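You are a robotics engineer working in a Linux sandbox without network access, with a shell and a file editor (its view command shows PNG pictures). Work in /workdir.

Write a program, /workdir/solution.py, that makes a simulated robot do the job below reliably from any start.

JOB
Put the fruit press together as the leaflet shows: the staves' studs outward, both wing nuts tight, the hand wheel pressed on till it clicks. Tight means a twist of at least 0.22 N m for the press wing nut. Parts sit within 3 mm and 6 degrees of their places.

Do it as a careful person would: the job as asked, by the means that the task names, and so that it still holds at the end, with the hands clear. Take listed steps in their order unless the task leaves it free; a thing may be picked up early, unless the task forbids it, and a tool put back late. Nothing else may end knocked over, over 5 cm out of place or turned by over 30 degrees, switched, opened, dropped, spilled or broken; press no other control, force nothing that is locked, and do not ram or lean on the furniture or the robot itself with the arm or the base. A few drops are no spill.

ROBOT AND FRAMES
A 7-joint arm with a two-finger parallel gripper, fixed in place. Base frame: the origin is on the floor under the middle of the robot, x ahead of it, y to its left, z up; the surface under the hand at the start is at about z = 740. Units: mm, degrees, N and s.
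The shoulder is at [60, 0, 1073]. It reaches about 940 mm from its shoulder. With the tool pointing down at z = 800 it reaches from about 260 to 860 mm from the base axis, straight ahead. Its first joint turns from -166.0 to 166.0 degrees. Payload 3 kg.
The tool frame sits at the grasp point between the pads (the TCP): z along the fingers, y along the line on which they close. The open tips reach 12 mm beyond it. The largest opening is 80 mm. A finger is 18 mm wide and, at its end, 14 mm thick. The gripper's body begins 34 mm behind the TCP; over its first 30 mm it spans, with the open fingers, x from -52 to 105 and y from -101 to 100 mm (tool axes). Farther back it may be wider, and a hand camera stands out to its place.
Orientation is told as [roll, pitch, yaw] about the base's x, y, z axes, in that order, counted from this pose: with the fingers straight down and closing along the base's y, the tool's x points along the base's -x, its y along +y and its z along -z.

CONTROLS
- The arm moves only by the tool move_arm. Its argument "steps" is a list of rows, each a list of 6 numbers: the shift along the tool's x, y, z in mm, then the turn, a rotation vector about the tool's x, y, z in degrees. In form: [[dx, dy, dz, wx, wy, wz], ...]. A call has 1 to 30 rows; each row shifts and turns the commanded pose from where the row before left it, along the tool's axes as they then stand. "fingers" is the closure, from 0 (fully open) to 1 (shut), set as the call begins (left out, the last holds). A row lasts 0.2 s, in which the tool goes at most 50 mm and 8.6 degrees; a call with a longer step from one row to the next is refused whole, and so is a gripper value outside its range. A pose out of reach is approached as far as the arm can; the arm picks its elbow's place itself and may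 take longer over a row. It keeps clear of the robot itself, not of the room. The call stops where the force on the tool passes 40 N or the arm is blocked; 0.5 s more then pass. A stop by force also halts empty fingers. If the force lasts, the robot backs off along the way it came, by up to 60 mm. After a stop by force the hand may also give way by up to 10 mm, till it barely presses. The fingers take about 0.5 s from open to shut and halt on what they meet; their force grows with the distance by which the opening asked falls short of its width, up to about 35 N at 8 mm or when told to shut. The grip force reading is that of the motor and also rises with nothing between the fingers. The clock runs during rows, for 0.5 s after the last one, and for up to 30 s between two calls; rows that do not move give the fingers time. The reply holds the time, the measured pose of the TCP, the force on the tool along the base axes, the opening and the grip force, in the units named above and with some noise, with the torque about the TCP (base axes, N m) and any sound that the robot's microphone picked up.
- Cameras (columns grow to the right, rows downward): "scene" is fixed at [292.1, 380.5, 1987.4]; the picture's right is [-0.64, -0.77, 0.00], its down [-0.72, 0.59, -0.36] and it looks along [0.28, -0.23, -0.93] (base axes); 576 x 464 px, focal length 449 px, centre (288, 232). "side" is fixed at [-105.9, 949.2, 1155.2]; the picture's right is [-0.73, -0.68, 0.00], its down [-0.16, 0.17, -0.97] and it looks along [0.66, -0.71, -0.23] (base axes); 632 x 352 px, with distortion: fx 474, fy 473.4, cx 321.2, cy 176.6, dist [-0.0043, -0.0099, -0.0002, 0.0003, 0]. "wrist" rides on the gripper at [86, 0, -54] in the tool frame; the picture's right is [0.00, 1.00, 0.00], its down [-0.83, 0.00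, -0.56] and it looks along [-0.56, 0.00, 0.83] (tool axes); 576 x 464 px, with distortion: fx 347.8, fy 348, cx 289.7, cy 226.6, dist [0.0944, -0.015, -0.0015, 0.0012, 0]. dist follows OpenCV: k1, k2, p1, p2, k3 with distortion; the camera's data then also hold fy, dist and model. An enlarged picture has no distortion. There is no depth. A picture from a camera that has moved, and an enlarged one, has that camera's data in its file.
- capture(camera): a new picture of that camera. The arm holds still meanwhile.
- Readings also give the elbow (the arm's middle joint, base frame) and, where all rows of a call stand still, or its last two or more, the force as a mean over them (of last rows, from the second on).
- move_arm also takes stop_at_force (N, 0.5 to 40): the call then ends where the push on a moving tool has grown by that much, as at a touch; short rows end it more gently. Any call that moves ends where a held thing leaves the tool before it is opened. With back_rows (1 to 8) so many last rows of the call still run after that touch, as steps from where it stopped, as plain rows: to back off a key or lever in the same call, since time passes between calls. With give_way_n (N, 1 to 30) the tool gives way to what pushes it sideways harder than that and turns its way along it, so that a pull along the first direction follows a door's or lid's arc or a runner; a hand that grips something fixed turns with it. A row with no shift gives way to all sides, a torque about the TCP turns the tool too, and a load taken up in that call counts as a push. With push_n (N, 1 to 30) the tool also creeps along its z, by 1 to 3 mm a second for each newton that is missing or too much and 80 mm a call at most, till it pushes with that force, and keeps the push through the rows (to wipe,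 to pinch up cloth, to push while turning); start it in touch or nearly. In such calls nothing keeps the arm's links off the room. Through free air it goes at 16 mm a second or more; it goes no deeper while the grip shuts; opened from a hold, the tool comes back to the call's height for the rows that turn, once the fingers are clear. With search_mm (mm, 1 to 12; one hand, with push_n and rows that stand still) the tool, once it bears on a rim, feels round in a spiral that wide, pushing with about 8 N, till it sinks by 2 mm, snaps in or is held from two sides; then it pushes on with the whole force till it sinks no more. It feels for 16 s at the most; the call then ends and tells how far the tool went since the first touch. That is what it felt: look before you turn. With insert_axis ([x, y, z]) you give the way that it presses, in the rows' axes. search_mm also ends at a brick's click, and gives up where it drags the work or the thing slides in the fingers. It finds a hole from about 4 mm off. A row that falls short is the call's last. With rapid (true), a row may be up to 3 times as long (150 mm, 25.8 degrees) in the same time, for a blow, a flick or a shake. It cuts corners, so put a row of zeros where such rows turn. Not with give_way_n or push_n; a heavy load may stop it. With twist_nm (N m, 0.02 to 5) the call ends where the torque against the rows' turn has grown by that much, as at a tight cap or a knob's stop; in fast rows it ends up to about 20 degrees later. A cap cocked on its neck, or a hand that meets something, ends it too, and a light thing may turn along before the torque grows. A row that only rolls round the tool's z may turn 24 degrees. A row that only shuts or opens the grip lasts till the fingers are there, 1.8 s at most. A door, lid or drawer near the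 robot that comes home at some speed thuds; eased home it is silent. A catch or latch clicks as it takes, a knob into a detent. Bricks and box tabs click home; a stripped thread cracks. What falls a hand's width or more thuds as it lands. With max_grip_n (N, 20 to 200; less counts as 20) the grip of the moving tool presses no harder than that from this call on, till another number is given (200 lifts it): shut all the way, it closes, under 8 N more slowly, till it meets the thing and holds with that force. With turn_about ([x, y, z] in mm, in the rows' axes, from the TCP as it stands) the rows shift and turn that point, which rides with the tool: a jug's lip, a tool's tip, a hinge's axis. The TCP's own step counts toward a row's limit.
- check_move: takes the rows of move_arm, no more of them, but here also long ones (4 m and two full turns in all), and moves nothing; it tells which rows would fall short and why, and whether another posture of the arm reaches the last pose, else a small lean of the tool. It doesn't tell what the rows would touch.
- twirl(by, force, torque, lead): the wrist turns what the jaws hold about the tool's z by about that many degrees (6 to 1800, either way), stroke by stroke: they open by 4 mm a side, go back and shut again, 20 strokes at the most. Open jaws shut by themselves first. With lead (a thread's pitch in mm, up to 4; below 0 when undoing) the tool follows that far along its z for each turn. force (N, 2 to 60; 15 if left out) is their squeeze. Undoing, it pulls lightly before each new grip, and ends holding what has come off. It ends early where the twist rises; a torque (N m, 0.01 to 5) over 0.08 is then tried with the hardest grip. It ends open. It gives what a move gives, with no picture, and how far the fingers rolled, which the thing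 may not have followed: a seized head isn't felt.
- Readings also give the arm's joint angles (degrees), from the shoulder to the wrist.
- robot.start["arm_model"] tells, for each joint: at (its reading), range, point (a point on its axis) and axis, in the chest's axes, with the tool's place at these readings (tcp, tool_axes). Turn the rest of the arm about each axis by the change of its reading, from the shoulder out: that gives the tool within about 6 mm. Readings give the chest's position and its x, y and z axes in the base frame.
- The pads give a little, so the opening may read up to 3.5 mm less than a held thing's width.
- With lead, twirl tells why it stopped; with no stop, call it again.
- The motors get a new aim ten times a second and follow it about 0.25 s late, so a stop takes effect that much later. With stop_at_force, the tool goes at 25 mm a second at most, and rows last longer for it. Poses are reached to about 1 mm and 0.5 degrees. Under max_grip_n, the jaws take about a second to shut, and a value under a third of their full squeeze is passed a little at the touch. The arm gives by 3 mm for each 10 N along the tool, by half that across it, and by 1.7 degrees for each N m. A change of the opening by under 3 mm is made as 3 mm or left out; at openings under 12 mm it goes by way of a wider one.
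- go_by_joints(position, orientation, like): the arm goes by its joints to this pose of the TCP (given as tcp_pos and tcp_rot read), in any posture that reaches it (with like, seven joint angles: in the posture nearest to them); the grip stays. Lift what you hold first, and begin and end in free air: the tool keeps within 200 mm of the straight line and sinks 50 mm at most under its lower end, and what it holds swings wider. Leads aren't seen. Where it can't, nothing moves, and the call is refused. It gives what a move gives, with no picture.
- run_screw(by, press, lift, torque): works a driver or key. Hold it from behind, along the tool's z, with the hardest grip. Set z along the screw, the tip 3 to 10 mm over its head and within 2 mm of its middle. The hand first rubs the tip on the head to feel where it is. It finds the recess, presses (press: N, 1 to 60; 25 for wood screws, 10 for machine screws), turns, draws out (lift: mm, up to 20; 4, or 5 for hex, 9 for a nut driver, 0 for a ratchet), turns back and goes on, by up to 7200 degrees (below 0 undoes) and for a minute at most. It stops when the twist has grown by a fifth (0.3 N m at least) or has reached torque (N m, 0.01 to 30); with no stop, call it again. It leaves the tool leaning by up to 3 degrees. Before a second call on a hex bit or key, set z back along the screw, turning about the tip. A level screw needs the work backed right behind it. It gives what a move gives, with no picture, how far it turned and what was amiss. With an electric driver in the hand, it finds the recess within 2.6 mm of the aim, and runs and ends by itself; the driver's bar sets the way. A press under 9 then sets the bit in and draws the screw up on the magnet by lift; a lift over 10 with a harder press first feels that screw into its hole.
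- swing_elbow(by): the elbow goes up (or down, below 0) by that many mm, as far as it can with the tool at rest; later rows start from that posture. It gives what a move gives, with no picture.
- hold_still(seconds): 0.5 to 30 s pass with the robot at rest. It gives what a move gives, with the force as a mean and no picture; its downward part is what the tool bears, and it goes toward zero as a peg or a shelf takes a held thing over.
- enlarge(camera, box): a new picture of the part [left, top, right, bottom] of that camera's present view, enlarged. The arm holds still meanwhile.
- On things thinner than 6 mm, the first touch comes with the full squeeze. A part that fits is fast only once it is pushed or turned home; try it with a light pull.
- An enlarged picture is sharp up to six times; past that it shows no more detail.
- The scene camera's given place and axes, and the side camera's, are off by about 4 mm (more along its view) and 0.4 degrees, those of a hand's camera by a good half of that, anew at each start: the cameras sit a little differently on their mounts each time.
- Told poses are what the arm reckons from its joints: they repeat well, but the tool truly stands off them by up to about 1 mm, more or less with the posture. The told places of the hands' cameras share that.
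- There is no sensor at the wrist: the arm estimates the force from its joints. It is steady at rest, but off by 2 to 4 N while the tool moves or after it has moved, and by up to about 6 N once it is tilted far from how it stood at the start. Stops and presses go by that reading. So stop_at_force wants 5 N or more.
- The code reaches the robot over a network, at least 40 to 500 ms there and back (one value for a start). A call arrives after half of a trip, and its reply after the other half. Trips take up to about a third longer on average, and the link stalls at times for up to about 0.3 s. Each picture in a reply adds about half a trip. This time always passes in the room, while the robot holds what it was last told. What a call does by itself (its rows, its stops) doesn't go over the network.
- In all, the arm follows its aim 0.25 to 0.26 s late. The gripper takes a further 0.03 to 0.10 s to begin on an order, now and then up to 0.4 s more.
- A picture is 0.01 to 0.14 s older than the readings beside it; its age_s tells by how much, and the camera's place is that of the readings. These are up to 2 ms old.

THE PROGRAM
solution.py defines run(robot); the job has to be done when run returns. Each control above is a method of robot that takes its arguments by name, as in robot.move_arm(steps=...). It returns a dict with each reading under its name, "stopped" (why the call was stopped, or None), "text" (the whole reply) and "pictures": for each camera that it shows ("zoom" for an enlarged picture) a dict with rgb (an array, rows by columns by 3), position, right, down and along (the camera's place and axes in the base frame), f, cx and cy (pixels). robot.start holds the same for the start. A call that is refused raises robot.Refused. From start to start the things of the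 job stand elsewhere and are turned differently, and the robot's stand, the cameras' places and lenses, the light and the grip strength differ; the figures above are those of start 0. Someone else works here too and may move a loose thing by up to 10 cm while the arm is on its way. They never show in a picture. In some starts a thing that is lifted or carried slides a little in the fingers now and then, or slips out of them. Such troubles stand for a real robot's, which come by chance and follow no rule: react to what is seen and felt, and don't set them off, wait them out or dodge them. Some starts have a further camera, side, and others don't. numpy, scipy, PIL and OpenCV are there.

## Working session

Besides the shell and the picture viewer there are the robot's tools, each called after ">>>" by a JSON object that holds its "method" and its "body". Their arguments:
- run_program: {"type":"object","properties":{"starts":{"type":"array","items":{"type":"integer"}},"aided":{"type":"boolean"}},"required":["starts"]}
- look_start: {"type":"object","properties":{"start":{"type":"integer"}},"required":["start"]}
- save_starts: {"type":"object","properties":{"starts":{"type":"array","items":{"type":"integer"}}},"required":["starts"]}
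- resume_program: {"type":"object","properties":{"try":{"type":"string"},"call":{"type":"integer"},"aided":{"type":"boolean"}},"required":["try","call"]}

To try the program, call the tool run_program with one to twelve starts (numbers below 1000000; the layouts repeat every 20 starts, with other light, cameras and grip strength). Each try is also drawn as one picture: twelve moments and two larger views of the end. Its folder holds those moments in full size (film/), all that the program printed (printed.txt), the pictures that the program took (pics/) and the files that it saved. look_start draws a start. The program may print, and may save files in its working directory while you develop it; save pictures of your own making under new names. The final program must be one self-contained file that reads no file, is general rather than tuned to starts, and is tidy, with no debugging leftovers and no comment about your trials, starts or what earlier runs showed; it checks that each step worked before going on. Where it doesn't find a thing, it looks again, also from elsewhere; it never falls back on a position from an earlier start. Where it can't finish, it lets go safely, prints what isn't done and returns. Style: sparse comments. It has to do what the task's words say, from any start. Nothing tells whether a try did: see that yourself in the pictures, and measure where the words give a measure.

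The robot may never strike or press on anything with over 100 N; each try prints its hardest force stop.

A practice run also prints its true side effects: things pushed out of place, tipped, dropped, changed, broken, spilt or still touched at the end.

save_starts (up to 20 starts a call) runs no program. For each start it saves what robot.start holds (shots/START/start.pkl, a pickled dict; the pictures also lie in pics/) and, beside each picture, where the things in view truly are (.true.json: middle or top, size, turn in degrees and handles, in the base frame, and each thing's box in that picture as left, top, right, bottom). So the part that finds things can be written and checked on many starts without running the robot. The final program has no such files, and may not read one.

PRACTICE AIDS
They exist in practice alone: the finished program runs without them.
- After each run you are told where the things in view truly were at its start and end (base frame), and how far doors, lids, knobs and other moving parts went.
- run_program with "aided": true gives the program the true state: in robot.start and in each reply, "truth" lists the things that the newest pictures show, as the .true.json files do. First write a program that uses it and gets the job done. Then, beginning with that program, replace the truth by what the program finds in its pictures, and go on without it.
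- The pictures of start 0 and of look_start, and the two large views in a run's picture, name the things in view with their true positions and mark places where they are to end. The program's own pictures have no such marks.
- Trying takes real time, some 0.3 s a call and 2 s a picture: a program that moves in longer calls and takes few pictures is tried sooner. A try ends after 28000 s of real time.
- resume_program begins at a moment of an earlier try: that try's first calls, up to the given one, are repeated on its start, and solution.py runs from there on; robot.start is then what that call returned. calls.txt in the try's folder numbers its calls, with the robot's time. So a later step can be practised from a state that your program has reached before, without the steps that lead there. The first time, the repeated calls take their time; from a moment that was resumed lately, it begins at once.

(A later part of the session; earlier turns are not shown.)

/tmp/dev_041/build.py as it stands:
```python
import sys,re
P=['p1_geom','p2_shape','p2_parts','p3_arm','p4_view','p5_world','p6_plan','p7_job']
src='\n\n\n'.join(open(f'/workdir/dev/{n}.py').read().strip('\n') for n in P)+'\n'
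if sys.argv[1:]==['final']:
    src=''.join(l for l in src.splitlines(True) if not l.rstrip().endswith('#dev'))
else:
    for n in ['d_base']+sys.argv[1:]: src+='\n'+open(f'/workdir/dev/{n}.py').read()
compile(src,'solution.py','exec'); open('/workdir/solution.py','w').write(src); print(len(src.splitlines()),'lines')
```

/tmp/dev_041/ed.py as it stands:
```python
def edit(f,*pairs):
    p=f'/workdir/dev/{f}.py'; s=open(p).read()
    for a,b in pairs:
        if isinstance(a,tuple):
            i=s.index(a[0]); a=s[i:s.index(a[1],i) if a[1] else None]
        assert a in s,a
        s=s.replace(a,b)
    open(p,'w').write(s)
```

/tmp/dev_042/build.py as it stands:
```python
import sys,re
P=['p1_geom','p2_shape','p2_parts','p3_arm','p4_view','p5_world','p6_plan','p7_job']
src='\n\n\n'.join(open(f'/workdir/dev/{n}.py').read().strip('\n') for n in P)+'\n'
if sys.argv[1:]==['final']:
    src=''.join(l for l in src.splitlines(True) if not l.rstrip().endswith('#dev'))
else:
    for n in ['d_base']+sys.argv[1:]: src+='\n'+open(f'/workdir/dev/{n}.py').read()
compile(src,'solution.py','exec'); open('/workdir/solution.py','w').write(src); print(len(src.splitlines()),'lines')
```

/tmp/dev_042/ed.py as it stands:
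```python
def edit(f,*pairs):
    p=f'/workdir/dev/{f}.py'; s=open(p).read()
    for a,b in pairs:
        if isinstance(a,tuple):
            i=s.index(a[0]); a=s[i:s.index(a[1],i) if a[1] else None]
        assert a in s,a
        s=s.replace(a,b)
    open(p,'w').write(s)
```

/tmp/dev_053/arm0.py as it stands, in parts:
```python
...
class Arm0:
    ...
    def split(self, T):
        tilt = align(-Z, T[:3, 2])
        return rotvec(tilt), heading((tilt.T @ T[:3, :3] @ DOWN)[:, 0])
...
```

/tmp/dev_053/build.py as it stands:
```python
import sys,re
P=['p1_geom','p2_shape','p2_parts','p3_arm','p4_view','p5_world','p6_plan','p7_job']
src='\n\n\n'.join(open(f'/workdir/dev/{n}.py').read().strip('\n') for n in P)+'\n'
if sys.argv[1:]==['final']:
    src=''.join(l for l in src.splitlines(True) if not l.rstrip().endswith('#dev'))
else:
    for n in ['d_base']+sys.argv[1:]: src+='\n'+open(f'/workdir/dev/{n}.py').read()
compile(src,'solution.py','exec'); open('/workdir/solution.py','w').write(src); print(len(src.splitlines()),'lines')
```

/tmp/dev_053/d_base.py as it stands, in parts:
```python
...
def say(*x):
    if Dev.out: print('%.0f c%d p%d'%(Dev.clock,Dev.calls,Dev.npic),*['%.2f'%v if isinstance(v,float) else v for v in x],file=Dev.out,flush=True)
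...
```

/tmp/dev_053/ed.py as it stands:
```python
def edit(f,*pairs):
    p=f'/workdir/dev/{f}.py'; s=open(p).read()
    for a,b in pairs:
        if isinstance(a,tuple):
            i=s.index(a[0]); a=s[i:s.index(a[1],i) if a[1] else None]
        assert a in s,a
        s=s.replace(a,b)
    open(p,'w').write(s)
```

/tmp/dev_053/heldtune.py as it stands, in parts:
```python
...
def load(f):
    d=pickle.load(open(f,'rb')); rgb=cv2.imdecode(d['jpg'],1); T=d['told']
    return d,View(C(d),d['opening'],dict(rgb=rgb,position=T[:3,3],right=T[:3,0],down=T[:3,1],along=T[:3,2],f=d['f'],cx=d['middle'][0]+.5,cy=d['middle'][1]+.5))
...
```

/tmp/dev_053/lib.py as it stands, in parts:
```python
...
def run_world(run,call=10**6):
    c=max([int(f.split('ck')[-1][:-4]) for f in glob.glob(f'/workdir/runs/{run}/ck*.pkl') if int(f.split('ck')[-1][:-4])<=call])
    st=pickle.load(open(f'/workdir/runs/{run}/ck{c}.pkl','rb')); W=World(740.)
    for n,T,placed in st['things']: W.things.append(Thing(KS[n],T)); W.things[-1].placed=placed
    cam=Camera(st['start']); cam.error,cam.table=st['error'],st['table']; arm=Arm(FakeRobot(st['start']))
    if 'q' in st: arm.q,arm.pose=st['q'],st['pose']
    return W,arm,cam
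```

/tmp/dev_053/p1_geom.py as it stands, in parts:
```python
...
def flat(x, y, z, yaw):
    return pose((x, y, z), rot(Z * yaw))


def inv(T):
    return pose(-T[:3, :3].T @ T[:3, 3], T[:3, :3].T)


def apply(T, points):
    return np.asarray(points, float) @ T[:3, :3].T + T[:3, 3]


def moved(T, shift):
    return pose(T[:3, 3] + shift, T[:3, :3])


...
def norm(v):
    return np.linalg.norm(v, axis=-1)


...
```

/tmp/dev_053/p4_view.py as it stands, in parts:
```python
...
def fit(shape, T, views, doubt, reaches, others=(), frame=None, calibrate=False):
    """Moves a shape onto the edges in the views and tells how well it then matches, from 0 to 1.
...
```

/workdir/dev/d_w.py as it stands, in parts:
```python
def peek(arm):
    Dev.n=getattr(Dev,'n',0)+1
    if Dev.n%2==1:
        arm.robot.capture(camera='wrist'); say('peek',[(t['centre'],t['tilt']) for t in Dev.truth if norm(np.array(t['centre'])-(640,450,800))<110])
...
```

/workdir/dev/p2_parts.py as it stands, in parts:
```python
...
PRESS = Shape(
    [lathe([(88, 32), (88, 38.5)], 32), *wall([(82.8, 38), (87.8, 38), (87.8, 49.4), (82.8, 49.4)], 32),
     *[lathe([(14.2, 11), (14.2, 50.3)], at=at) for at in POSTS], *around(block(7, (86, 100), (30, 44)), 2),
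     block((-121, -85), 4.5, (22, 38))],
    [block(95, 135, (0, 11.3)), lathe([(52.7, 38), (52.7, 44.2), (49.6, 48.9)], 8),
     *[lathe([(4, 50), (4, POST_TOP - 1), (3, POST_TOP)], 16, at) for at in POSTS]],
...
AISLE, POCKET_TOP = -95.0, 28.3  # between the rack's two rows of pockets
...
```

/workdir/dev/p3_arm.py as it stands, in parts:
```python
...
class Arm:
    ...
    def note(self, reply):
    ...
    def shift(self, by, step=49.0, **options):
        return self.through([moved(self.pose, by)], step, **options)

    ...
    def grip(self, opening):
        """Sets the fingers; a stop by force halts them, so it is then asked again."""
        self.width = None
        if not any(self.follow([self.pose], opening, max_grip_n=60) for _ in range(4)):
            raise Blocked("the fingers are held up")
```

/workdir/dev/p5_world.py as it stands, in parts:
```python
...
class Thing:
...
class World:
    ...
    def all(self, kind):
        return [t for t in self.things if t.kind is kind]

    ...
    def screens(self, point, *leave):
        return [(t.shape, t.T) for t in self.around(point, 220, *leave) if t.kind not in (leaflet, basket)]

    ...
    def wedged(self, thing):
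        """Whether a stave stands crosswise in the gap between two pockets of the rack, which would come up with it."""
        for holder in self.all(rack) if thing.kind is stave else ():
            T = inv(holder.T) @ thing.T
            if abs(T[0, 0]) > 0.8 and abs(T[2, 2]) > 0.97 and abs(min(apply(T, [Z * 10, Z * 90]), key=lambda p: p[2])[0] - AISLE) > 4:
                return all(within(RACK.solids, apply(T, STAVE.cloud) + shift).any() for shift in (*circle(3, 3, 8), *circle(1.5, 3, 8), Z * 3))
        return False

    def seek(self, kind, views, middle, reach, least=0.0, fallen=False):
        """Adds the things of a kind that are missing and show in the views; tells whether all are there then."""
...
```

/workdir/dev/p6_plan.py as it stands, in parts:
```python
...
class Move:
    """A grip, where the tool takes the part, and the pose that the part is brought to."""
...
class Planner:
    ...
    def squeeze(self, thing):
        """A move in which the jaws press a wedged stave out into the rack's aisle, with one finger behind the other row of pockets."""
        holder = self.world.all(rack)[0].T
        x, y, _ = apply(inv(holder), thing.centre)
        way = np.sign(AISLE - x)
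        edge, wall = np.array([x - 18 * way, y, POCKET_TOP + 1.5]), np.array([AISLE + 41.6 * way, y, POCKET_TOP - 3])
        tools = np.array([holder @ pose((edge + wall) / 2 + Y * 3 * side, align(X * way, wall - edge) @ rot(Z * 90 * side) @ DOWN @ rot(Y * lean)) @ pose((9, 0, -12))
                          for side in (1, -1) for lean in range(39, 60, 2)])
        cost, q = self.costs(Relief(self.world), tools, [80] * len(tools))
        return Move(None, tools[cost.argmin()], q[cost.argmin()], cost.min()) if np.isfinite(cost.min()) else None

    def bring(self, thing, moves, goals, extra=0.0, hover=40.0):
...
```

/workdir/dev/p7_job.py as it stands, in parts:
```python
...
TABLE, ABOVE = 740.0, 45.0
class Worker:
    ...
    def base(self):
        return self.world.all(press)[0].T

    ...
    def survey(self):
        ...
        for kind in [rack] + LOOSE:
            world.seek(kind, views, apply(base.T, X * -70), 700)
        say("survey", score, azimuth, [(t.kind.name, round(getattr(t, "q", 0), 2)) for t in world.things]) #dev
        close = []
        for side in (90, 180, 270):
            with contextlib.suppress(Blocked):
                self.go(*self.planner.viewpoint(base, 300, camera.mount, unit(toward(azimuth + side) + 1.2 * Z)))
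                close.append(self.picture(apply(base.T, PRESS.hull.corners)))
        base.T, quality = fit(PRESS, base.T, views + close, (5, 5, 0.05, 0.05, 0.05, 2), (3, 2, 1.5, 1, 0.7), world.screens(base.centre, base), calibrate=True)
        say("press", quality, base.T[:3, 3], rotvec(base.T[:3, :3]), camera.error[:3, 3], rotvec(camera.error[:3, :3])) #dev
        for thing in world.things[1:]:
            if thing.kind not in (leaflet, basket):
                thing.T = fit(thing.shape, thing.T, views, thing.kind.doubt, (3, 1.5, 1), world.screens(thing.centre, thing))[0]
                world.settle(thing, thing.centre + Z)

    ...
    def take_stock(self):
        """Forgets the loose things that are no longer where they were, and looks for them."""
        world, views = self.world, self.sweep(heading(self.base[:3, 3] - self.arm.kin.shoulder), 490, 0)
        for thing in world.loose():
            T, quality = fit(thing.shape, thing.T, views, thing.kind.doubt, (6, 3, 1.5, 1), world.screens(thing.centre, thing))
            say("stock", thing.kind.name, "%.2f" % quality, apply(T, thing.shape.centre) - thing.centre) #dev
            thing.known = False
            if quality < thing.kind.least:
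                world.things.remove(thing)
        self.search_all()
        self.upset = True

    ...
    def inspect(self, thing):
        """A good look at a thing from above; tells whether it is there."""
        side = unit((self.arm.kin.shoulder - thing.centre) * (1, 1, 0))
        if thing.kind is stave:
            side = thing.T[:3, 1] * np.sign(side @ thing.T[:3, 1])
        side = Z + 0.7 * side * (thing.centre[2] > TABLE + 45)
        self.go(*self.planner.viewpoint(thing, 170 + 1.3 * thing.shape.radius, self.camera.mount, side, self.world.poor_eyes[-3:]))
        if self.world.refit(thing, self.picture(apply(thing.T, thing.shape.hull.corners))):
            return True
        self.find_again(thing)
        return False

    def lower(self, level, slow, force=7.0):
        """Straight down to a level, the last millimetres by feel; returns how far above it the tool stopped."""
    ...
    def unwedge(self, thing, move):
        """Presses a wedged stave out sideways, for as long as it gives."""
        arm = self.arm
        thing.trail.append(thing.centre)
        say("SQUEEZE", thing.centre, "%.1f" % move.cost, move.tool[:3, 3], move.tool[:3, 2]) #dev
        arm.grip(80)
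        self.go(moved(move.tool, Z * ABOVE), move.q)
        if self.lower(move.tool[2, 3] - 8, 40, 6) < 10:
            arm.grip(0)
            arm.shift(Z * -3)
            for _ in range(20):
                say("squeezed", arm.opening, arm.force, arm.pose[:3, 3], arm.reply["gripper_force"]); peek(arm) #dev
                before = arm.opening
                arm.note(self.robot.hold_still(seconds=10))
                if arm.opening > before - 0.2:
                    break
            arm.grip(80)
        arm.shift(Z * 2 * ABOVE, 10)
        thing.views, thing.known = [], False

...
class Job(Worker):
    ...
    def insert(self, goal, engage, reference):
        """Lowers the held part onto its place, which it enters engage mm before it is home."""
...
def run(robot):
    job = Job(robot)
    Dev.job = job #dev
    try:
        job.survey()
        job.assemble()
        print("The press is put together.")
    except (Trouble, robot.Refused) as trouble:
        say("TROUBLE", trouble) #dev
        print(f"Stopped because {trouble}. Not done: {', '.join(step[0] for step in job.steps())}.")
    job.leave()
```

```bash
cd /workdir; cat > /tmp/e.py <<'E'
import sys; sys.path.insert(0,'/workdir/dev')
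from ed import edit
edit('p5_world',(("            if abs(T[0, 0]) > 0.8 and","        return False\n\n    def seek("),'''            x, y, z = min(apply(T, [Z * 0, Z * 100]), key=lambda end: end[2]) - X * AISLE
            if abs(T[0, 0]) > 0.8 and abs(T[2, 2]) > 0.97 and abs(x) < 55 and abs(y) < 100 and z < POCKET_TOP - 6:
                return abs(x) > 4 or abs(T[2, 0]) > 0.07
'''))
edit('p6_plan',("        return Move(None, tools[cost.argmin()], q[cost.argmin()], cost.min()) if np.isfinite(cost.min()) else None\n",
'''        if np.isfinite(cost.min()) and norm(wall - edge) < 75:
            return Move(None, tools[cost.argmin()], q[cost.argmin()], cost.min(), moved(thing.T, holder[:3, 0] * (AISLE - x)))
'''))
edit('p7_job',('''            arm.grip(80)
        arm.shift(Z * 2 * ABOVE, 10)
''','''            arm.grip(80)
            thing.T = move.goal
        arm.shift(Z * 2 * ABOVE, 10)
'''),("; peek(arm) #dev"," #dev"),('''                arm.note(self.robot.hold_still(seconds=10))
''','''                arm.note(self.robot.hold_still(seconds=10))
'''))
E
python3 /tmp/e.py; python3 - <<'E'
import json,glob
for s in range(20):
  seen=set()
  for f in glob.glob(f'/workdir/shots/{s}/**/*.true.json',recursive=True):
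    d=json.load(open(f))
    for t in (d if isinstance(d,list) else d['things']):
        if t['name']=='basket stave' and not 80<t['tilt']<100: seen.add((tuple(t['centre']),t['yaw'],t['tilt']))
  if seen: print(s,seen)
E
sed -n '/def unwedge/,/def free_up/p' dev/p7_job.py; python3 dev/build.py; cp -r dev /tmp/dev_057
```

```text
0 {((679.0, 274.0, 798.0), 30.0, 0)}
1 {((586.0, 437.0, 759.0), 113.0, 79), ((606.0, 326.0, 798.0), -83.0, 0)}
2 {((546.0, -6.0, 790.0), 170.0, 0)}
4 {((621.0, 363.0, 798.0), 73.0, 0)}
5 {((507.0, 472.0, 756.0), 118.0, 75)}
6 {((611.0, 302.0, 798.0), -65.0, 0)}
7 {((662.0, 315.0, 776.0), -84.0, 116), ((559.0, 310.0, 798.0), -150.0, 0)}
8 {((586.0, 356.0, 798.0), 78.0, 0)}
9 {((552.0, 412.0, 765.0), -19.0, 77)}
10 {((674.0, 653.0, 790.0), -141.0, 0)}
13 {((626.0, -107.0, 751.0), 11.0, 79)}
14 {((610.0, 439.0, 799.0), 0.0, 0)}
16 {((549.0, 119.0, 790.0), 25.0, 0), ((558.0, 269.0, 765.0), -29.0, 78)}
18 {((706.0, 102.0, 752.0), -106.0, 80)}
19 {((525.0, 559.0, 751.0), 90.0, 79), ((623.0, 488.0, 798.0), -103.0, 0)}
    def unwedge(self, thing, move):
        """Presses a wedged stave out sideways, for as long as it gives."""
        arm = self.arm
        thing.trail.append(thing.centre)
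        say("SQUEEZE", thing.centre, "%.1f" % move.cost, move.tool[:3, 3], move.tool[:3, 2]) #dev
        arm.grip(80)
        self.go(moved(move.tool, Z * ABOVE), move.q)
        if self.lower(move.tool[2, 3] - 8, 40, 6) < 10:
            arm.grip(0)
            arm.shift(Z * -3)
            for _ in range(20):
                say("squeezed", arm.opening, arm.force, arm.pose[:3, 3], arm.reply["gripper_force"]) #dev
                before = arm.opening
                arm.note(self.robot.hold_still(seconds=10))
                if arm.opening > before - 0.2:
                    break
            arm.grip(80)
            thing.T = move.goal
        arm.shift(Z * 2 * ABOVE, 10)
        thing.views, thing.known = [], False

    def free_up(self, things, places=None, depth=2):
2000 lines
```

>>> {"method": "run_program", "body": {"starts": [54]}}

```text
start 54: the program ran to its end; ended at 1648 s after 913 calls; force stops 0; side effects: none; picture: runs/057_start54/film.png
truly, at the start (base frame, mm): stave ring middle [376.0, -140.0, 751.0], turned -18.0 degrees; basket stave middle [432.0, 309.0, 746.0], turned 57.0 degrees; basket stave middle [681.0, 278.0, 766.0], turned -21.0 degrees; basket stave middle [472.0, 452.0, 746.0], turned -66.0 degrees; basket stave middle [532.0, -20.0, 746.0], turned 4.0 degrees; basket stave middle [816.0, 437.0, 746.0], turned 31.0 degrees; basket stave middle [609.0, 439.0, 799.0], turned 0.0 degrees; basket stave middle [441.0, 74.0, 746.0], turned -14.0 degrees; basket stave middle [529.0, 110.0, 746.0], turned 151.0 degrees; basket hoop middle [768.0, -143.0, 749.0], turned 149.0 degrees; press yoke middle [896.0, 171.0, 789.0], turned -105.0 degrees; post sleeve middle [715.0, 435.0, 810.0], turned -90.0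 degrees; post sleeve middle [715.0, 335.0, 810.0], turned -90.0 degrees; press wing nut middle [620.0, -156.0, 749.0], turned -116.0 degrees; press wing nut middle [467.0, -286.0, 749.0], turned 5.0 degrees; hand wheel middle [702.0, -382.0, 755.0], turned 86.0 degrees
truly, at the end (base frame, mm): stave ring middle [690.0, 100.0, 791.0], turned 0.0 degrees; basket stave middle [713.0, 156.0, 834.0], turned 157.0 degrees; basket stave middle [667.0, 156.0, 834.0], turned -158.0 degrees; basket stave middle [745.0, 77.0, 834.0], turned 67.0 degrees; basket stave middle [713.0, 45.0, 834.0], turned 22.0 degrees; basket stave middle [634.0, 78.0, 834.0], turned -68.0 degrees; basket stave middle [745.0, 124.0, 834.0], turned 113.0 degrees; basket stave middle [667.0, 45.0, 834.0], turned -23.0 degrees; basket stave middle [635.0, 123.0, 834.0], turned -113.0 degrees; basket hoop middle [691.0, 100.0, 871.0], turned 90.0 degrees; press yoke middle [690.0, 101.0, 939.0], turned -90.0 degrees; post sleeve middle [690.0, 213.0, 855.0], turned -73.0 degrees; post sleeve middle [690.0, -11.0, 855.0], turned -158.0 degrees; press wing nut middle [690.0, -12.0, 945.0], turned 157.0 degrees; press wing nut middle [690.0, 212.0, 945.0], turned 7.0 degrees; hand wheel middle [690.0, 101.0, 986.0], turned 90.0 degrees
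The press is put together.
```

```bash
cd /workdir; grep -E "SQUEEZE|squeezed|SLIP|LOST|BLOCKED|DRAG|MET|TIGHT|push|EXC" runs/057_start54/log.txt | cut -c1-170 | head -40; cat runs/057_start54/printed.txt | tail -5
```

```text
131 c62 p18 SQUEEZE [609.3 439.3 799.8] 4.7 [627.  435.2 783.3] [-0.1  0.7 -0.8]
154 c69 p18 squeezed 67.20 [0.5 1.6 6.7] [628.6 435.  781.4] 42.00
165 c70 p18 squeezed 64.60 [0.9 0.8 9.4] [629.9 434.7 781.4] 42.10
175 c71 p18 squeezed 62.40 [0.  1.1 6.8] [629.5 434.3 780.7] 41.80
186 c72 p18 squeezed 60.10 [2.1 0.2 7.8] [629.7 434.  780.7] 41.80
197 c73 p18 squeezed 58.00 [1.8 0.4 7.4] [629.8 433.9 780.7] 41.90
265 c103 p23 DRAG stave [816.3 437.1 745.7] 7.4 to [777.5 292.2 745.7] 0.00 [ 0.4  0.2 -0.9] y0.00 False
299 c115 p24 LOST stave [776.  292.8 740.5]
311 c121 p27 DRAG stave [681.2 278.8 758.5] 4.5 to [701.9 356.1 758.5] 0.00 [ 0.1 -0.2 -1. ] y0.00 False
373 c147 p30 DRAG stave [814.8 410.9 745.6] 5.5 to [788.9 314.3 745.6] 0.00 [ 0.5 -0.2 -0.8] y0.00 False
409 c159 p31 LOST stave [787.5 313.4 740.6]
890 c433 p80 DRAG stave [807.1 342.7 745.7] 2.8 to [787.1 342.7 745.7] 0.00 [ 0.3 -0.1 -0.9] y0.00 False
919 c445 p82 DRAG stave [795.8 343.6 746.4] 2.9 to [795.8 313.6 746.4] 0.00 [ 0.2 -0.1 -1. ] y0.00 False
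1391 c734 p113 stroke TIGHT [ 7.5 14. ] [-1.  -0.1 -0.5]
1609 c887 p120 stroke TIGHT [8.5] [-3.1  1.8 -0.4]
1643 c908 p124 push -1.30 [ 0.5 -0.8  0.7] ['heard: snap']
The press is put together.
```

View /workdir/runs/057_start54/film.png

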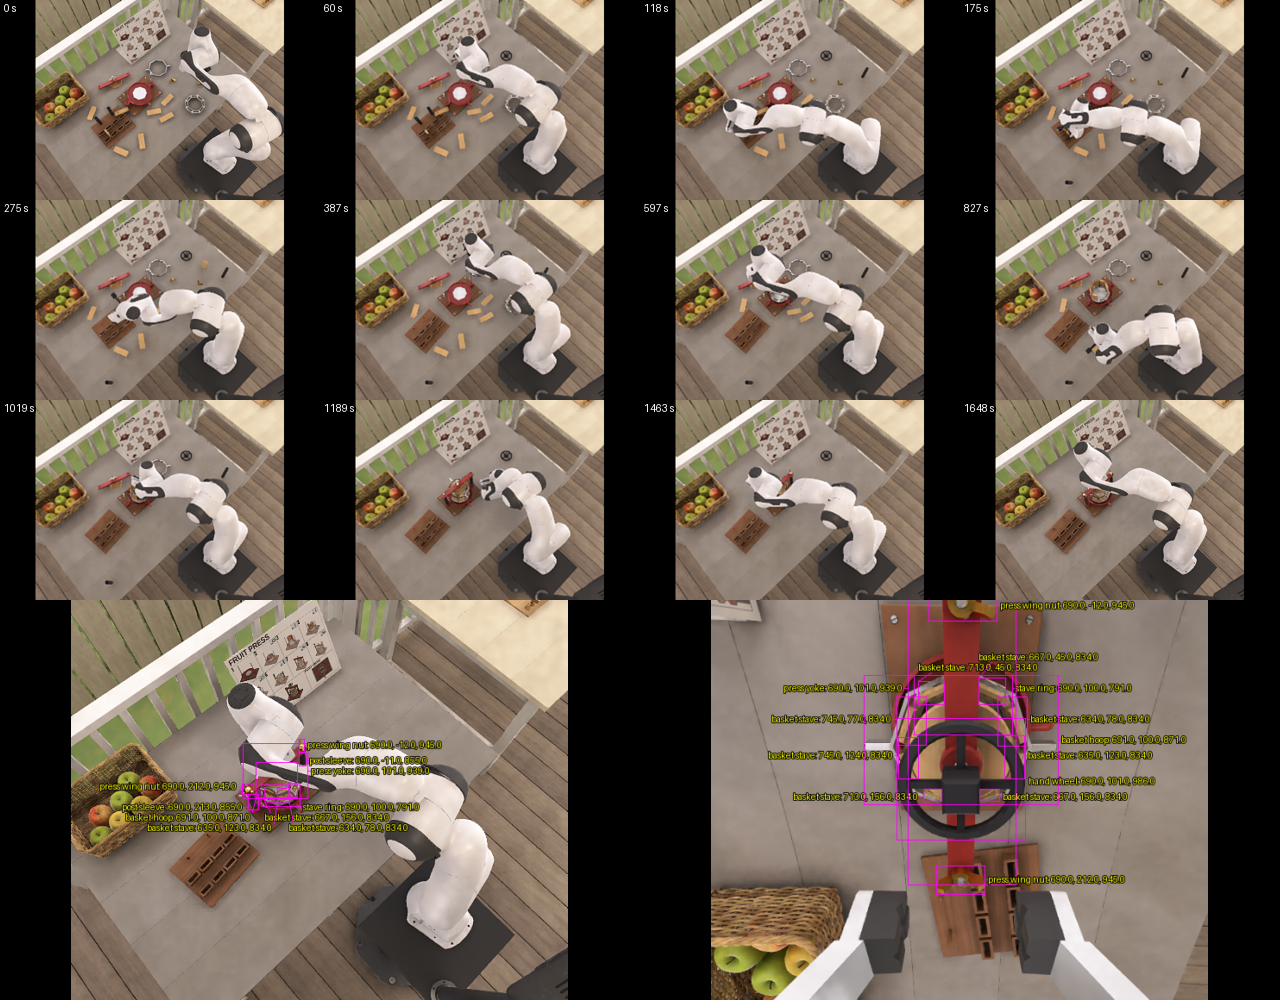

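```bash
cd /workdir; tail -1 runs/057_start54/log.txt; cat > /tmp/t.py <<'E'
exec(open('/workdir/dev/lib.py').read())
for s in range(20):
    tr={}
    for f in glob.glob(f'/workdir/shots/{s}/**/*.true.json',recursive=True):
        d=json.load(open(f))
        for t in (d if isinstance(d,list) else d['things']):
            if t['name']=='basket stave' and t['tilt']<20: tr[tuple(t['centre'])]=t
    if not tr: continue
    runs=[r for r in sorted(glob.glob('/workdir/runs/0*_start*')) if int(r.split('start')[1])%20==s and glob.glob(r+'/ck*.pkl')]
    if not runs: print(s,'no run',list(tr)); continue
    r=runs[-1]; c=min(int(f.split('ck')[-1][:-4]) for f in glob.glob(r+'/ck*.pkl'))
    W,arm,cam=run_world(os.path.basename(r),c)
    for t in tr.values():
        th=Thing(stave,flat(*t['centre'][:2],t['centre'][2]-50,t['yaw']))
        if not W.all(rack): print(s,'no rack'); continue
        T=inv(W.all(rack)[0].T)@th.T
        print(s,os.path.basename(r),'x %.1f y %.1f z %.1f'%(T[0,3]-AISLE,T[1,3],T[2,3]),'c %.2f'%T[0,0],W.wedged(th))
E
python3 /tmp/t.py
```

```text
1648 c912 p125 END 3606.88 cpu 159.87 MB 218
0 041_start20 x 58.3 y -110.6 z 7.8 c 0.87 False
1 042_start21 x -13.7 y 41.2 z 6.9 c 0.12 False
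2 041_start22 x -73.7 y -291.9 z -0.8 c -0.98 False
4 041_start24 x 0.1 y -21.5 z 7.7 c 0.29 False
6 041_start26 x -9.7 y -83.5 z 7.4 c 0.42 False
7 041_start27 x -61.7 y -75.0 z 7.6 c -0.87 False
8 041_start28 x 14.0 y 41.2 z 7.5 c 0.14 False
10 037_start10 x 54.1 y 167.5 z -0.4 c -0.78 False
14 057_start54 x -5.2 y 57.0 z 8.1 c 1.00 True
16 037_start16 x -72.9 y -166.6 z 0.0 c 0.91 False
19 036_start19 x 2.6 y 3.8 z 7.6 c -0.23 False
```

```bash
cd /workdir; python3 - <<'E'
import sys; sys.path.insert(0,'/workdir/dev')
from ed import edit
edit('p5_world',("if abs(T[0, 0]) > 0.8 and abs(T[2, 2]) > 0.97 and","if abs(T[0, 0]) > 0.95 and abs(T[2, 2]) > 0.97 and"))
E
python3 dev/build.py final; cp solution.py /tmp/final_a.py; python3 -m pyflakes solution.py 2>&1 | head; python3 - <<'E'
import ast,re,collections
src=open('/workdir/solution.py').read(); tree=ast.parse(src)
words=collections.Counter(re.findall(r'[A-Za-z_]\w*',src))
names=set()
for n in ast.walk(tree):
    if isinstance(n,(ast.FunctionDef,ast.ClassDef)): names.add(n.name)
    if isinstance(n,ast.Name) and isinstance(n.ctx,ast.Store): names.add(n.id)
    if isinstance(n,ast.Attribute) and isinstance(n.ctx,ast.Store): names.add(n.attr)
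print('once:',[n for n in names if words[n]<2])
for f in ast.walk(tree):
    if isinstance(f,ast.FunctionDef):
        st={n.id for n in ast.walk(f) if isinstance(n,ast.Name) and isinstance(n.ctx,ast.Store)}|{a.arg for a in f.args.args}
        ld={n.id for n in ast.walk(f) if isinstance(n,ast.Name) and isinstance(n.ctx,ast.Load)}
        if st-ld-{'_','self'}: print(f.name,st-ld-{'_','self'})
import builtins
alld=names|{a.arg for f in ast.walk(tree) if isinstance(f,(ast.FunctionDef,ast.Lambda)) for a in f.args.args+f.args.kwonlyargs+[x for x in (f.args.vararg,f.args.kwarg) if x]}|{(a.asname or a.name) for n in ast.walk(tree) if isinstance(n,(ast.Import,ast.ImportFrom)) for a in n.names}|{n.name for n in ast.walk(tree) if isinstance(n,ast.ExceptHandler)}
print('undefined:',{n.id for n in ast.walk(tree) if isinstance(n,ast.Name)}-alld-set(dir(builtins)))
print('longest',sorted(map(len,src.splitlines()))[-8:], sum(len(l)>140 for l in src.splitlines()))
E
grep -n -i -E "say\(|Dev\.|#dev|open\(|pickle|truth|trial |earlier|start [0-9]|layout" solution.py; head -12 solution.py
```

```text
1905 lines
python3.13: No module named pyflakes
once: []
survey {'quality'}
take_stock {'T'}
undefined: set()
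longest [156, 158, 159, 159, 159, 162, 164, 166] 29
import collections
import contextlib
import itertools

import cv2
import numpy as np
from scipy import ndimage
from scipy.spatial import ConvexHull
from scipy.spatial.transform import Rotation

X, Y, Z = np.eye(3)
DOWN = np.diag([-1.0, 1.0, -1.0])
```

```bash
cd /workdir; grep -v '#dev$' dev/p2_shape.py; grep -v '#dev$' dev/p4_view.py
```

```text
# ---------------------------------------------------------------- shapes

def block(x, y, z):
    """Corners of a box; a single number is a half width."""
    spans = [(-s, s) if np.isscalar(s) else s for s in (x, y, z)]
    return np.array(list(itertools.product(*spans)), float)


def circle(r, z, n=24, at=(0, 0)):
    a = np.arange(n) * 2 * np.pi / n
    return np.column_stack([at[0] + r * np.cos(a), at[1] + r * np.sin(a), np.full(n, float(z))])


def lathe(profile, n=24, at=(0, 0)):
    return np.vstack([circle(r, z, n, at) for r, z in profile])


def stack(profile):
    """Corners of a box with bevels, from (half x, half y, z) levels."""
    return np.vstack([block(x, y, (z,)) for x, y, z in profile])


def around(corners, n):
    return [corners @ rot(Z * 360 * k / n).T for k in range(n)]


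def wall(profile, n=8):
    """The n straight pieces of a closed wall with a (distance, z) profile and a corner on x."""
    half = np.pi / n
    piece = np.array([(a, s * a * np.tan(half), z) for a, z in profile for s in (-1, 1)])
    return around(piece @ rot(Z * 180 / n).T, n)


def within(solids, points, depth=0.0):
    inside = np.zeros(len(points), bool)
    for solid in solids:
        inside |= solid.depth(points) > depth
    return inside


class Solid:
    def __init__(self, corners):
        self.corners = np.array(corners, float)
        self.mesh = ConvexHull(self.corners)
        self.planes = self.mesh.equations[np.unique(self.mesh.equations.round(4), axis=0, return_index=True)[1]]
        self.centre = (self.corners.min(0) + self.corners.max(0)) / 2
        self.radius = norm(self.corners - self.centre).max()

    def depth(self, points):
        return -(points @ self.planes[:, :3].T + self.planes[:, 3]).max(-1)

    def bare_edges(self, step, others):
        """Points on the edges that the other solids leave bare, each with its tangent and its two faces' normals."""
        normals, rows = self.mesh.equations[:, :3], []
        for face, neighbours in enumerate(self.mesh.neighbors):
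            for k, other in enumerate(neighbours):
                if face < other and normals[face] @ normals[other] < 0.9999:
                    a, b = self.corners[np.delete(self.mesh.simplices[face], k)]
                    n = max(1, round(norm(b - a) / step))
                    rows += [(a + (b - a) * (i + 0.5) / n, unit(b - a), normals[face], normals[other]) for i in range(n)]
        p, _, n1, n2 = np.array(rows).transpose(1, 0, 2)
        bend = (n1 * n2).sum(1)[:, None]
        in1, in2 = unit(n1 * bend - n2), unit(n2 * bend - n1)
        buried = within(others, p + 0.2 * (n1 + in1)) & within(others, p + 0.2 * (n2 + in2))
        for n, inward in ((n1, in1), (n2, in2)):
            buried |= within(others, p - 0.2 * inward - 0.07 * n) & ~within(others, p - 0.2 * inward + 0.07 * n)
        return [row for row, hidden in zip(rows, buried) if not hidden]

    def skin(self, step):
        points = []
        for face in self.corners[self.mesh.simplices]:
            a, b, c = np.roll(face, -np.argmin(norm(np.roll(face, 1, 0) - np.roll(face, -1, 0))), 0)
            far = np.linspace(b, c, int(norm(c - b) / step) + 2)
            points.append(np.linspace(a, far, int(norm(far - a).max() / step) + 2).reshape(-1, 3))
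        return np.vstack(points)

    def grazed(self, points, eye):
        ray = eye - points
        along = np.clip(((self.centre - points) * ray).sum(1) / (ray * ray).sum(1), 0, 1)
        return norm(points + along[:, None] * ray - self.centre) < self.radius

    def hides(self, points, eye):
        hidden = self.grazed(points, eye)
        if hidden.any():
            height = points[hidden] @ self.planes[:, :3].T + self.planes[:, 3] + 0.05
            rate = (eye - points[hidden]) @ self.planes[:, :3].T + 1e-9
            cut = -height / rate
            hidden[hidden] = np.where(rate < 0, cut, 0).max(1, initial=0) < np.minimum(np.where(rate > 0, cut, 1).min(1), 1)
        return hidden


class Shape:
    """A rigid body of convex solids, with points along its edges and along level circles (marks).

    The solids have the colour named by tint, the plain ones have any other."""

    def __init__(self, solids, plain=(), marks=(), tint=None, step=3.0):
        self.tint = tint
        self.tinted = [Solid(s) for s in solids]
        self.solids = self.tinted + [Solid(s) for s in plain]
        corners = np.vstack([s.corners for s in self.solids])
        self.hull = Solid(corners[ConvexHull(corners).vertices])
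        self.centre, self.radius = self.hull.centre, self.hull.radius
        rows = [row for solid in self.solids for row in solid.bare_edges(step, [s for s in self.solids if s is not solid])]
        for r, z, at, up in marks:
            rows += [(c, unit(np.cross(Z, c - (*at, z))), Z * up, Z * up) for c in circle(r, z, max(12, round(6.3 * r / step)), at)]
        self.points, self.tangents, self.n1, self.n2 = np.array(rows).transpose(1, 0, 2)
        bend = (self.n1 * self.n2).sum(1)
        self.sharp = (bend < 0.9) | (bend > 0.99999)
        self.coloured = within(self.tinted, self.points, -0.01) & (bend < 0.99999) & bool(tint)
        grain = max(4.0, step)
        skin = np.vstack([corners, self.points] + [s.skin(grain) for s in self.solids])
        self.cloud = skin[np.unique((skin / grain).round(), axis=0, return_index=True)[1]]
        self.sparse = self.cloud[::1 + len(self.cloud) // 400]

    def hides(self, T, points, eye, solids=None):
        back = inv(T)
        points, eye = apply(back, points), apply(back, eye)
        hidden = np.zeros(len(points), bool)
        if self.hull.grazed(points, eye).any():
            for solid in solids or self.solids:
                hidden |= solid.hides(points, eye)
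        return hidden

    def seen(self, T, eye):
        """Indices of the edge points that show from the eye."""
        ray = apply(inv(T), eye) - self.points
        f1, f2 = (ray * self.n1).sum(1) > 0, (ray * self.n2).sum(1) > 0
        index = np.flatnonzero((f1 ^ f2) | (f1 & f2 & self.sharp))
        return index[~self.hides(T, apply(T, self.points[index]), eye)]


# ---------------------------------------------------------------- pictures

# Bounds on brightness, red over green and green over blue, as logarithms against the table's colour.
TINTS = {
    "wood": ((-0.9, 0.06, 0.16), (1, 0.235, 0.48)),
    "brown": ((-1.6, 0.2, 0.06), (0.15, 0.42, 0.36)),
    "brass": ((-1.5, -0.05, 0.5), (1, 0.4, 3)),
    "red": ((-2, 0.42, -0.3), (1, 3, 0.3)),
    "black": ((-4, -0.15, -0.25), (-0.2, 0.1, 0.01)),
    "paper": ((0.25, -0.1, -0.12), (2, 0.08, 0.12)),
    "wicker": ((-2, 0.08, 0.26), (0.05, 0.4, 1.2)),
}


def shades(rgb):
    rgb = np.float32(rgb)
    burnt = np.clip((rgb - 240) / 12, 0, 1) * np.float32((30, 10, 0))
    r, g, b = np.moveaxis(np.log(rgb + burnt + 4), -1, 0)
    return np.stack([(r + g + b) / 3, r - g, g - b], axis=-1)


def table_shade(pictures):
    """The commonest colour."""
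    found = np.vstack([shades(p[::6, ::6]).reshape(-1, 3) for p in pictures])
    middle = np.median(found, axis=0)
    for reach in (0.1, 0.05, 0.03, 0.03):
        miss = norm(found[:, 1:] - middle[1:])
        middle = np.median(found[miss <= max(reach, np.percentile(miss, 5))], axis=0)
    return middle


class Camera:
    """What the pictures of a camera share: the error of its told place, and the table's shade."""

    def __init__(self, start, name="wrist"):
        picture = start["pictures"][name]
        self.mount = inv(tool_pose(start)) @ told_pose(picture)
        self.error = np.eye(4)
        self.table = table_shade([picture["rgb"]])
        self.plain = View(self, start["opening"], picture)

    def tinted(self, rgb, tint):
        low, high = np.float32(TINTS[tint]) + self.table
        found, pale = shades(rgb), np.clip((np.float32(rgb[..., :1]) - 205) / 30, 0, 1) * np.float32((0, 0.1, 0.07))
        return np.clip(np.minimum(found - low + pale, high - found) / np.float32((0.25, 0.05, 0.06)) + 0.5, 0, 1).prod(-1)


def told_pose(picture):
    axes = np.column_stack([picture[k] for k in ("right", "down", "along")])
    return pose(picture["position"], Rotation.from_matrix(axes).as_matrix())


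class View:
    """An undistorted picture."""

    def __init__(self, camera, opening, picture):
        self.camera, self.told = camera, told_pose(picture)
        self.tool = self.told @ inv(camera.mount)
        self.fingers = [Solid(apply(self.tool, f * (1.1, 1, 1) + (0, 0, 0.5))) for f in hand(opening)[:2]]
        self.f, self.middle = picture["f"], np.array([picture["cx"], picture["cy"]]) - 0.5
        self.rgb = np.ascontiguousarray(picture["rgb"], np.uint8)
        self.size = np.array(self.rgb.shape[1::-1])
        if picture.get("dist") is not None:
            lens = np.array([[self.f, 0, self.middle[0]], [0, picture["fy"], self.middle[1]], [0, 0, 1]])
            self.f *= max(1.0, 1 + picture["dist"][0] * 0.85 * (norm(self.size) / 2 / self.f) ** 2)
            ideal = np.array([[self.f, 0, self.middle[0]], [0, self.f, self.middle[1]], [0, 0, 1]])
            maps = cv2.initUndistortRectifyMap(lens, np.array(picture["dist"], float), None, ideal, self.rgb.shape[1::-1], cv2.CV_32FC1)
            self.rgb = cv2.remap(self.rgb, *maps, cv2.INTER_CUBIC, borderMode=cv2.BORDER_REPLICATE)

    @property
    def pose(self):
        return self.told @ self.camera.error

    @property
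    def eye(self):
        return self.pose[:3, 3]

    def project(self, points):
        c = apply(inv(self.pose), points)
        return self.f * c[..., :2] / np.maximum(c[..., 2:], 1) + self.middle, c[..., 2]

    def shows(self, points, border=3):
        uv, depth = self.project(points)
        ok = ((uv > border) & (uv < self.size - 1 - border)).all(-1) & (depth > 20)
        for finger in self.fingers:
            ok[ok] = ~finger.hides(points[ok], self.eye)
        return ok

    def outline(self, shape, T, others=()):
        """The indices and pixels of a shape's edge points that show."""
        index = np.flatnonzero(self.shows(apply(T, shape.points)))
        index = np.intersect1d(index, shape.seen(T, self.eye)) if len(index) else index
        points = apply(T, shape.points[index])
        keep = norm(np.cross(unit(points - self.eye), shape.tangents[index] @ T[:3, :3].T)) > 0.25
        for other, place in others:
            keep[keep] = ~other.hides(place, points[keep], self.eye)
        return index[keep], self.project(points[keep])[0]

    def edges(self, uv, normal, reach, tint, coloured):
        """Offsets in pixels and clearness of the four best edges across each point."""
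        scale = float(np.clip(2.0 ** np.round(np.log2(reach / 8)), 1, 8))
        s = np.arange(-reach - 3 * scale, reach + 3.1 * scale, 0.5 * scale)
        beside = np.array([-1.5, 0, 1.5])[:, None, None] * scale * (normal[:, ::-1] * (1, -1))[:, None, None]
        at = (uv[:, None, None] + beside + s[:, None] * normal[:, None, None]).reshape(-1, len(s), 2)
        low = np.clip(at.min((0, 1)) - 3 * scale, 0, self.size - 2).astype(int)
        high = np.maximum(at.max((0, 1)) + 3 * scale, low + 2).astype(int)
        soft = cv2.GaussianBlur(np.sqrt(np.float32(self.rgb[low[1]:high[1], low[0]:high[0]]) + 12) * 20, (0, 0), 0.7 * scale)
        strip = cv2.remap(soft, np.float32(at - low), None, cv2.INTER_LINEAR, borderMode=cv2.BORDER_REPLICATE).reshape(len(uv), 3, len(s), 3)
        mean = strip.mean(1)
        across = norm(mean[:, 5:-3] - mean[:, 3:-5])
        along = norm(strip[:, 2, 5:-5] - strip[:, 0, 5:-5]) / 3
        before, here, after = across[:, :-2], across[:, 1:-1], across[:, 2:]
        strength = np.where((here > before) & (here >= after), np.maximum(here - 1.5 * along, 0), 0)
        offset = s[5:-5] + 0.25 * scale * (before - after) / np.minimum(before - 2 * here + after, -1e-6)
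        own = np.ones_like(strength)
        if coloured.any():
            inner = self.camera.tinted((mean[coloured, :-8] / 20) ** 2 - 12, tint)
            own[coloured] = 0.15 + 0.85 * np.maximum(inner[:, :-2], inner[:, 2:])
        best = np.argsort(-strength * own, axis=1)[:, :4]
        offset, strength, own = (np.take_along_axis(a, best, 1) for a in (offset, strength, own))
        lead = np.sqrt(strength * own / ((strength * own).max(1, keepdims=True) + 1e-6))
        return offset, np.clip((strength - 1.5) / 4, 0, 1) * lead * own

    def evidence(self, shape, T, others, reach):
        """Edge points with their outward directions, the edges found beside them (mm), their clearness and mm per pixel."""
        index, uv = self.outline(shape, T, others)
        if len(index) < 4:
            return None
        points, R = apply(T, shape.points[index]), T[:3, :3]
        out = unit(np.cross(points - self.eye, shape.tangents[index] @ R.T))
        out[((shape.n1[index] + shape.n2[index]) @ R.T * out).sum(1) < 0] *= -1
        run = unit(self.project(points + 0.1 * shape.tangents[index] @ R.T)[0] - uv)[:, ::-1] * (1, -1)
        rate = ((self.project(points + 0.1 * out)[0] - uv) * run).sum(1) * 10
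        pixel = 1 / np.abs(rate)
        offset, clear = self.edges(uv, run * np.sign(rate)[:, None], max(3, 1.5 * reach / pixel.mean()), shape.tint, shape.coloured[index])
        return points, out, offset * pixel[:, None], clear, pixel

    def mask(self, bodies, margin):
        """0 where convex bodies, given by their corners, show, else 1."""
        clear = np.ones(self.rgb.shape[:2], np.float32)
        for corners in bodies:
            uv, depth = self.project(corners)
            if depth.min() > 20:
                cv2.fillConvexPoly(clear, cv2.convexHull(np.int32(uv.round())), 0)
        return cv2.erode(clear, np.ones((2 * margin + 1,) * 2))

    def features(self, tint, blur, known):
        """Per pixel: the edge's doubled heading as a vector, the tint, and whether the fingers leave it free."""
        soft = cv2.GaussianBlur(np.sqrt(np.float32(self.rgb) + 12) * 20, (0, 0), 0.8)
        gx, gy = np.gradient(soft, axis=(1, 0))
        edge = ((gx - 1j * gy) ** 2).sum(-1)
        edge *= np.exp(2j * np.radians(heading(self.pose[:3, 0]))) / (np.abs(edge) + 25)
        colour = self.camera.tinted(self.rgb, tint) if tint else edge.real * 0
        layers = np.dstack([np.dstack([edge.real, edge.imag, colour]) * self.mask(known, 1)[..., None], np.ones_like(colour)])
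        return cv2.GaussianBlur(np.float32(layers * self.mask([f.corners for f in self.fingers], 7)[..., None]), (0, 0), blur)


def twist(x):
    return pose(x[:3], rot(x[3:]))


def levers(frame, points, directions):
    """How far a small shift and turn (degrees) in a frame moves points along directions."""
    return np.hstack([directions @ frame[:3, :3], np.radians(np.cross(points - frame[:3, 3], directions)) @ frame[:3, :3]])


def fit(shape, T, views, doubt, reaches, others=(), frame=None, calibrate=False):
    """Moves a shape onto the edges in the views and tells how well it then matches, from 0 to 1.

    doubt gives the pose's uncertainty along and about the axes of frame; reaches the search widths in mm."""
    frame = pose(apply(T, shape.centre)) if frame is None else frame
    slack = [0.4 if len(views) > 1 else 1e-3] * 3 * len(views)
    prior = 1 / np.array([*doubt, *((2.5,) * 3 + (0.3,) * 3 if calibrate else (1e-3,) * 6), *slack]) ** 2
    total = np.zeros(len(prior))
    for reach in reaches:
        terms = []
        for k, view in enumerate(views):
            place = moved(T, total[12 + 3 * k:15 + 3 * k])
            found = view.evidence(shape, place, others, reach)
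            if found:
                points, out, *rest = found
                J = np.zeros((len(points), len(prior)))
                J[:, :6], J[:, 6:12], J[:, 12 + 3 * k:15 + 3 * k] = levers(frame, points, out), -levers(view.pose, points, out), out
                terms.append((J, *rest))
        if not terms:
            return T, 0.0
        J, offset, clear, pixel = (np.concatenate(t) for t in zip(*terms))
        x = np.zeros(len(prior))
        for share in (1, 0.7, 0.5, 0.4, 0.3):
            spread = np.maximum(reach * share, 0.6 * pixel)
            miss = offset - (J @ x)[:, None]
            weight = clear / (1 + (miss / spread[:, None]) ** 2) ** 2
            best = np.arange(len(J)), weight.argmax(1)
            w = 0.15 * weight[best] / np.maximum(spread, 0.3) ** 2
            x += np.linalg.solve(J.T @ (J * w[:, None]) + np.diag(prior), J.T @ (w * miss[best]) - prior * (total + x))
        total += x
        T = frame @ twist(x[:6]) @ inv(frame) @ T
        if calibrate:
            views[0].camera.error = views[0].camera.error @ twist(x[6:12])
    miss = (offset - (J @ x)[:, None]) / np.maximum(1.5 * pixel, 0.7)[:, None]
    return T, float((clear / (1 + miss ** 2) ** 2).max(1).sum() / (len(J) + 10))


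def template(shape, rest, eye):
    """Level edge points of a shape at rest: place, outward direction, and whether its tint ends there."""
    index = shape.seen(rest, eye)
    points, run = apply(rest, shape.points[index]), shape.tangents[index] @ rest[:3, :3].T
    level = np.abs(run[:, 2]) < 0.9
    points, out = points[level], unit(np.cross(run[level], Z))
    step = max(3.0, shape.radius / 25)
    beyond = points + 400 * unit(points - eye)
    ahead, behind = (shape.hides(rest, beyond + s * step * out, eye, shape.tinted) for s in (1, -1))
    side = (behind * 1.0 - ahead) * bool(shape.tint)
    some = np.unique(np.linspace(0, len(points) - 1, 150).astype(int))
    return points[some], out[some], side[some], step


def search(shape, rest, views, middle, reach, count, headings=(0, 360), known=(), eye=(-30, -20, 3000)):
    """The likeliest poses of a shape that rests within reach of a point on the table, with their scores."""
    points, out, side, step = template(shape, rest, np.array(eye, float))
    pad = int(norm(points[:, :2]).max() / step) + 3
    n = np.ceil(np.asarray(reach) / step).astype(int) * np.ones(2, int)
    xs, ys = (middle[k] + step * np.arange(-n[k] - pad, n[k] + pad + 1) for k in (0, 1))
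    levels = np.round(points[:, 2] / (3 * step)) * 3 * step
    grid = np.stack([*np.meshgrid(xs, ys, indexing="ij"), np.zeros((len(xs), len(ys)))], axis=-1)
    sums = {z: np.zeros((len(xs), len(ys), 4), np.float32) for z in set(levels)}
    for view in views:
        features = view.features(shape.tint, 0.6 * step * view.f / (view.eye[2] - middle[2]), known)
        for z in sums:
            uv, depth = view.project(grid + Z * (middle[2] + z))
            sums[z] += cv2.remap(features, np.float32(np.where(depth[..., None] > 50, uv, -9)), None, cv2.INTER_LINEAR)
    maps = {z: np.ascontiguousarray(np.moveaxis(s[..., :3] / np.maximum(s[..., 3:], min(1.5, 0.7 * len(views))), -1, 0)) for z, s in sums.items()}

    def cut(layer, at):
        i, j = np.round(at[:2] / step).astype(int) + pad
        return layer[i:i + 2 * n[0] + 1, j:j + 2 * n[1] + 1]

    yaws = np.linspace(*headings, int(np.ceil(np.ptp(headings) * (pad - 2) / 150)), endpoint=False)
    best, turned = np.full(2 * n + 1, -9, np.float32), np.zeros(2 * n + 1)
    for yaw in yaws:
        R, score = rot(Z * yaw), np.zeros(2 * n + 1, np.float32)
        for p, o, s, z in zip(points @ R.T, out @ R.T, side, levels):
            c, d = float(o[0] ** 2 - o[1] ** 2) / len(points), float(2 * o[0] * o[1]) / len(points)
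            score += c * cut(maps[z][0], p) + d * cut(maps[z][1], p)
            if s:
                score += (cut(maps[z][2], p - step * o) - cut(maps[z][2], p + step * o)) * float(s / np.abs(side).sum())
        turned[score > best] = yaw
        best = np.maximum(best, score)
    peaks = np.argwhere(best == ndimage.maximum_filter(best, 7))
    peaks = peaks[np.argsort(-best[tuple(peaks.T)])[:count]]
    return [(float(best[i, j]), flat(xs[i + pad], ys[j + pad], middle[2], turned[i, j]) @ rest) for i, j in peaks]
```

```bash
cd /workdir; python3 - <<'E'
import sys; sys.path.insert(0,'/workdir/dev')
from ed import edit
edit('p7_job',
("        base.T, quality = fit(PRESS, base.T, views + close, (5, 5, 0.05, 0.05, 0.05, 2), (3, 2, 1.5, 1, 0.7), world.screens(base.centre, base), calibrate=True)\n",
 "        others = world.screens(base.centre, base)\n        base.T = fit(PRESS, base.T, views + close, (5, 5, 0.05, 0.05, 0.05, 2), (3, 2, 1.5, 1, 0.7), others, calibrate=True)[0]\n"),
('say("press", quality, base','say("press", base'),
("            T, quality = fit(thing.shape, thing.T, views, thing.kind.doubt, (6, 3, 1.5, 1), world.screens(thing.centre, thing))\n",
 "            quality = fit(thing.shape, thing.T, views, thing.kind.doubt, (6, 3, 1.5, 1), world.screens(thing.centre, thing))[1]\n"),
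('"%.2f" % quality, apply(T, thing.shape.centre) - thing.centre) #dev\n            thing.known = False','"%.2f" % quality) #dev\n            thing.known = False'),
("    except (Trouble, robot.Refused) as trouble:\n        say(\"TROUBLE\", trouble) #dev","    except Exception as trouble:\n        say(\"TROUBLE\", trouble, traceback.format_exc()) #dev"))
edit('p1_geom',("import collections\n",'"""Puts the fruit press together. Parts are found by fitting their shapes to the wrist camera\'s pictures; mm and degrees."""\nimport collections\n'))
E
python3 dev/build.py; rm -rf /tmp/dev_058; cp -r dev /tmp/dev_058; df -h /workdir | tail -1
```

```text
2002 lines
/dev/vda        252G  5.1G   77G   7% /
```

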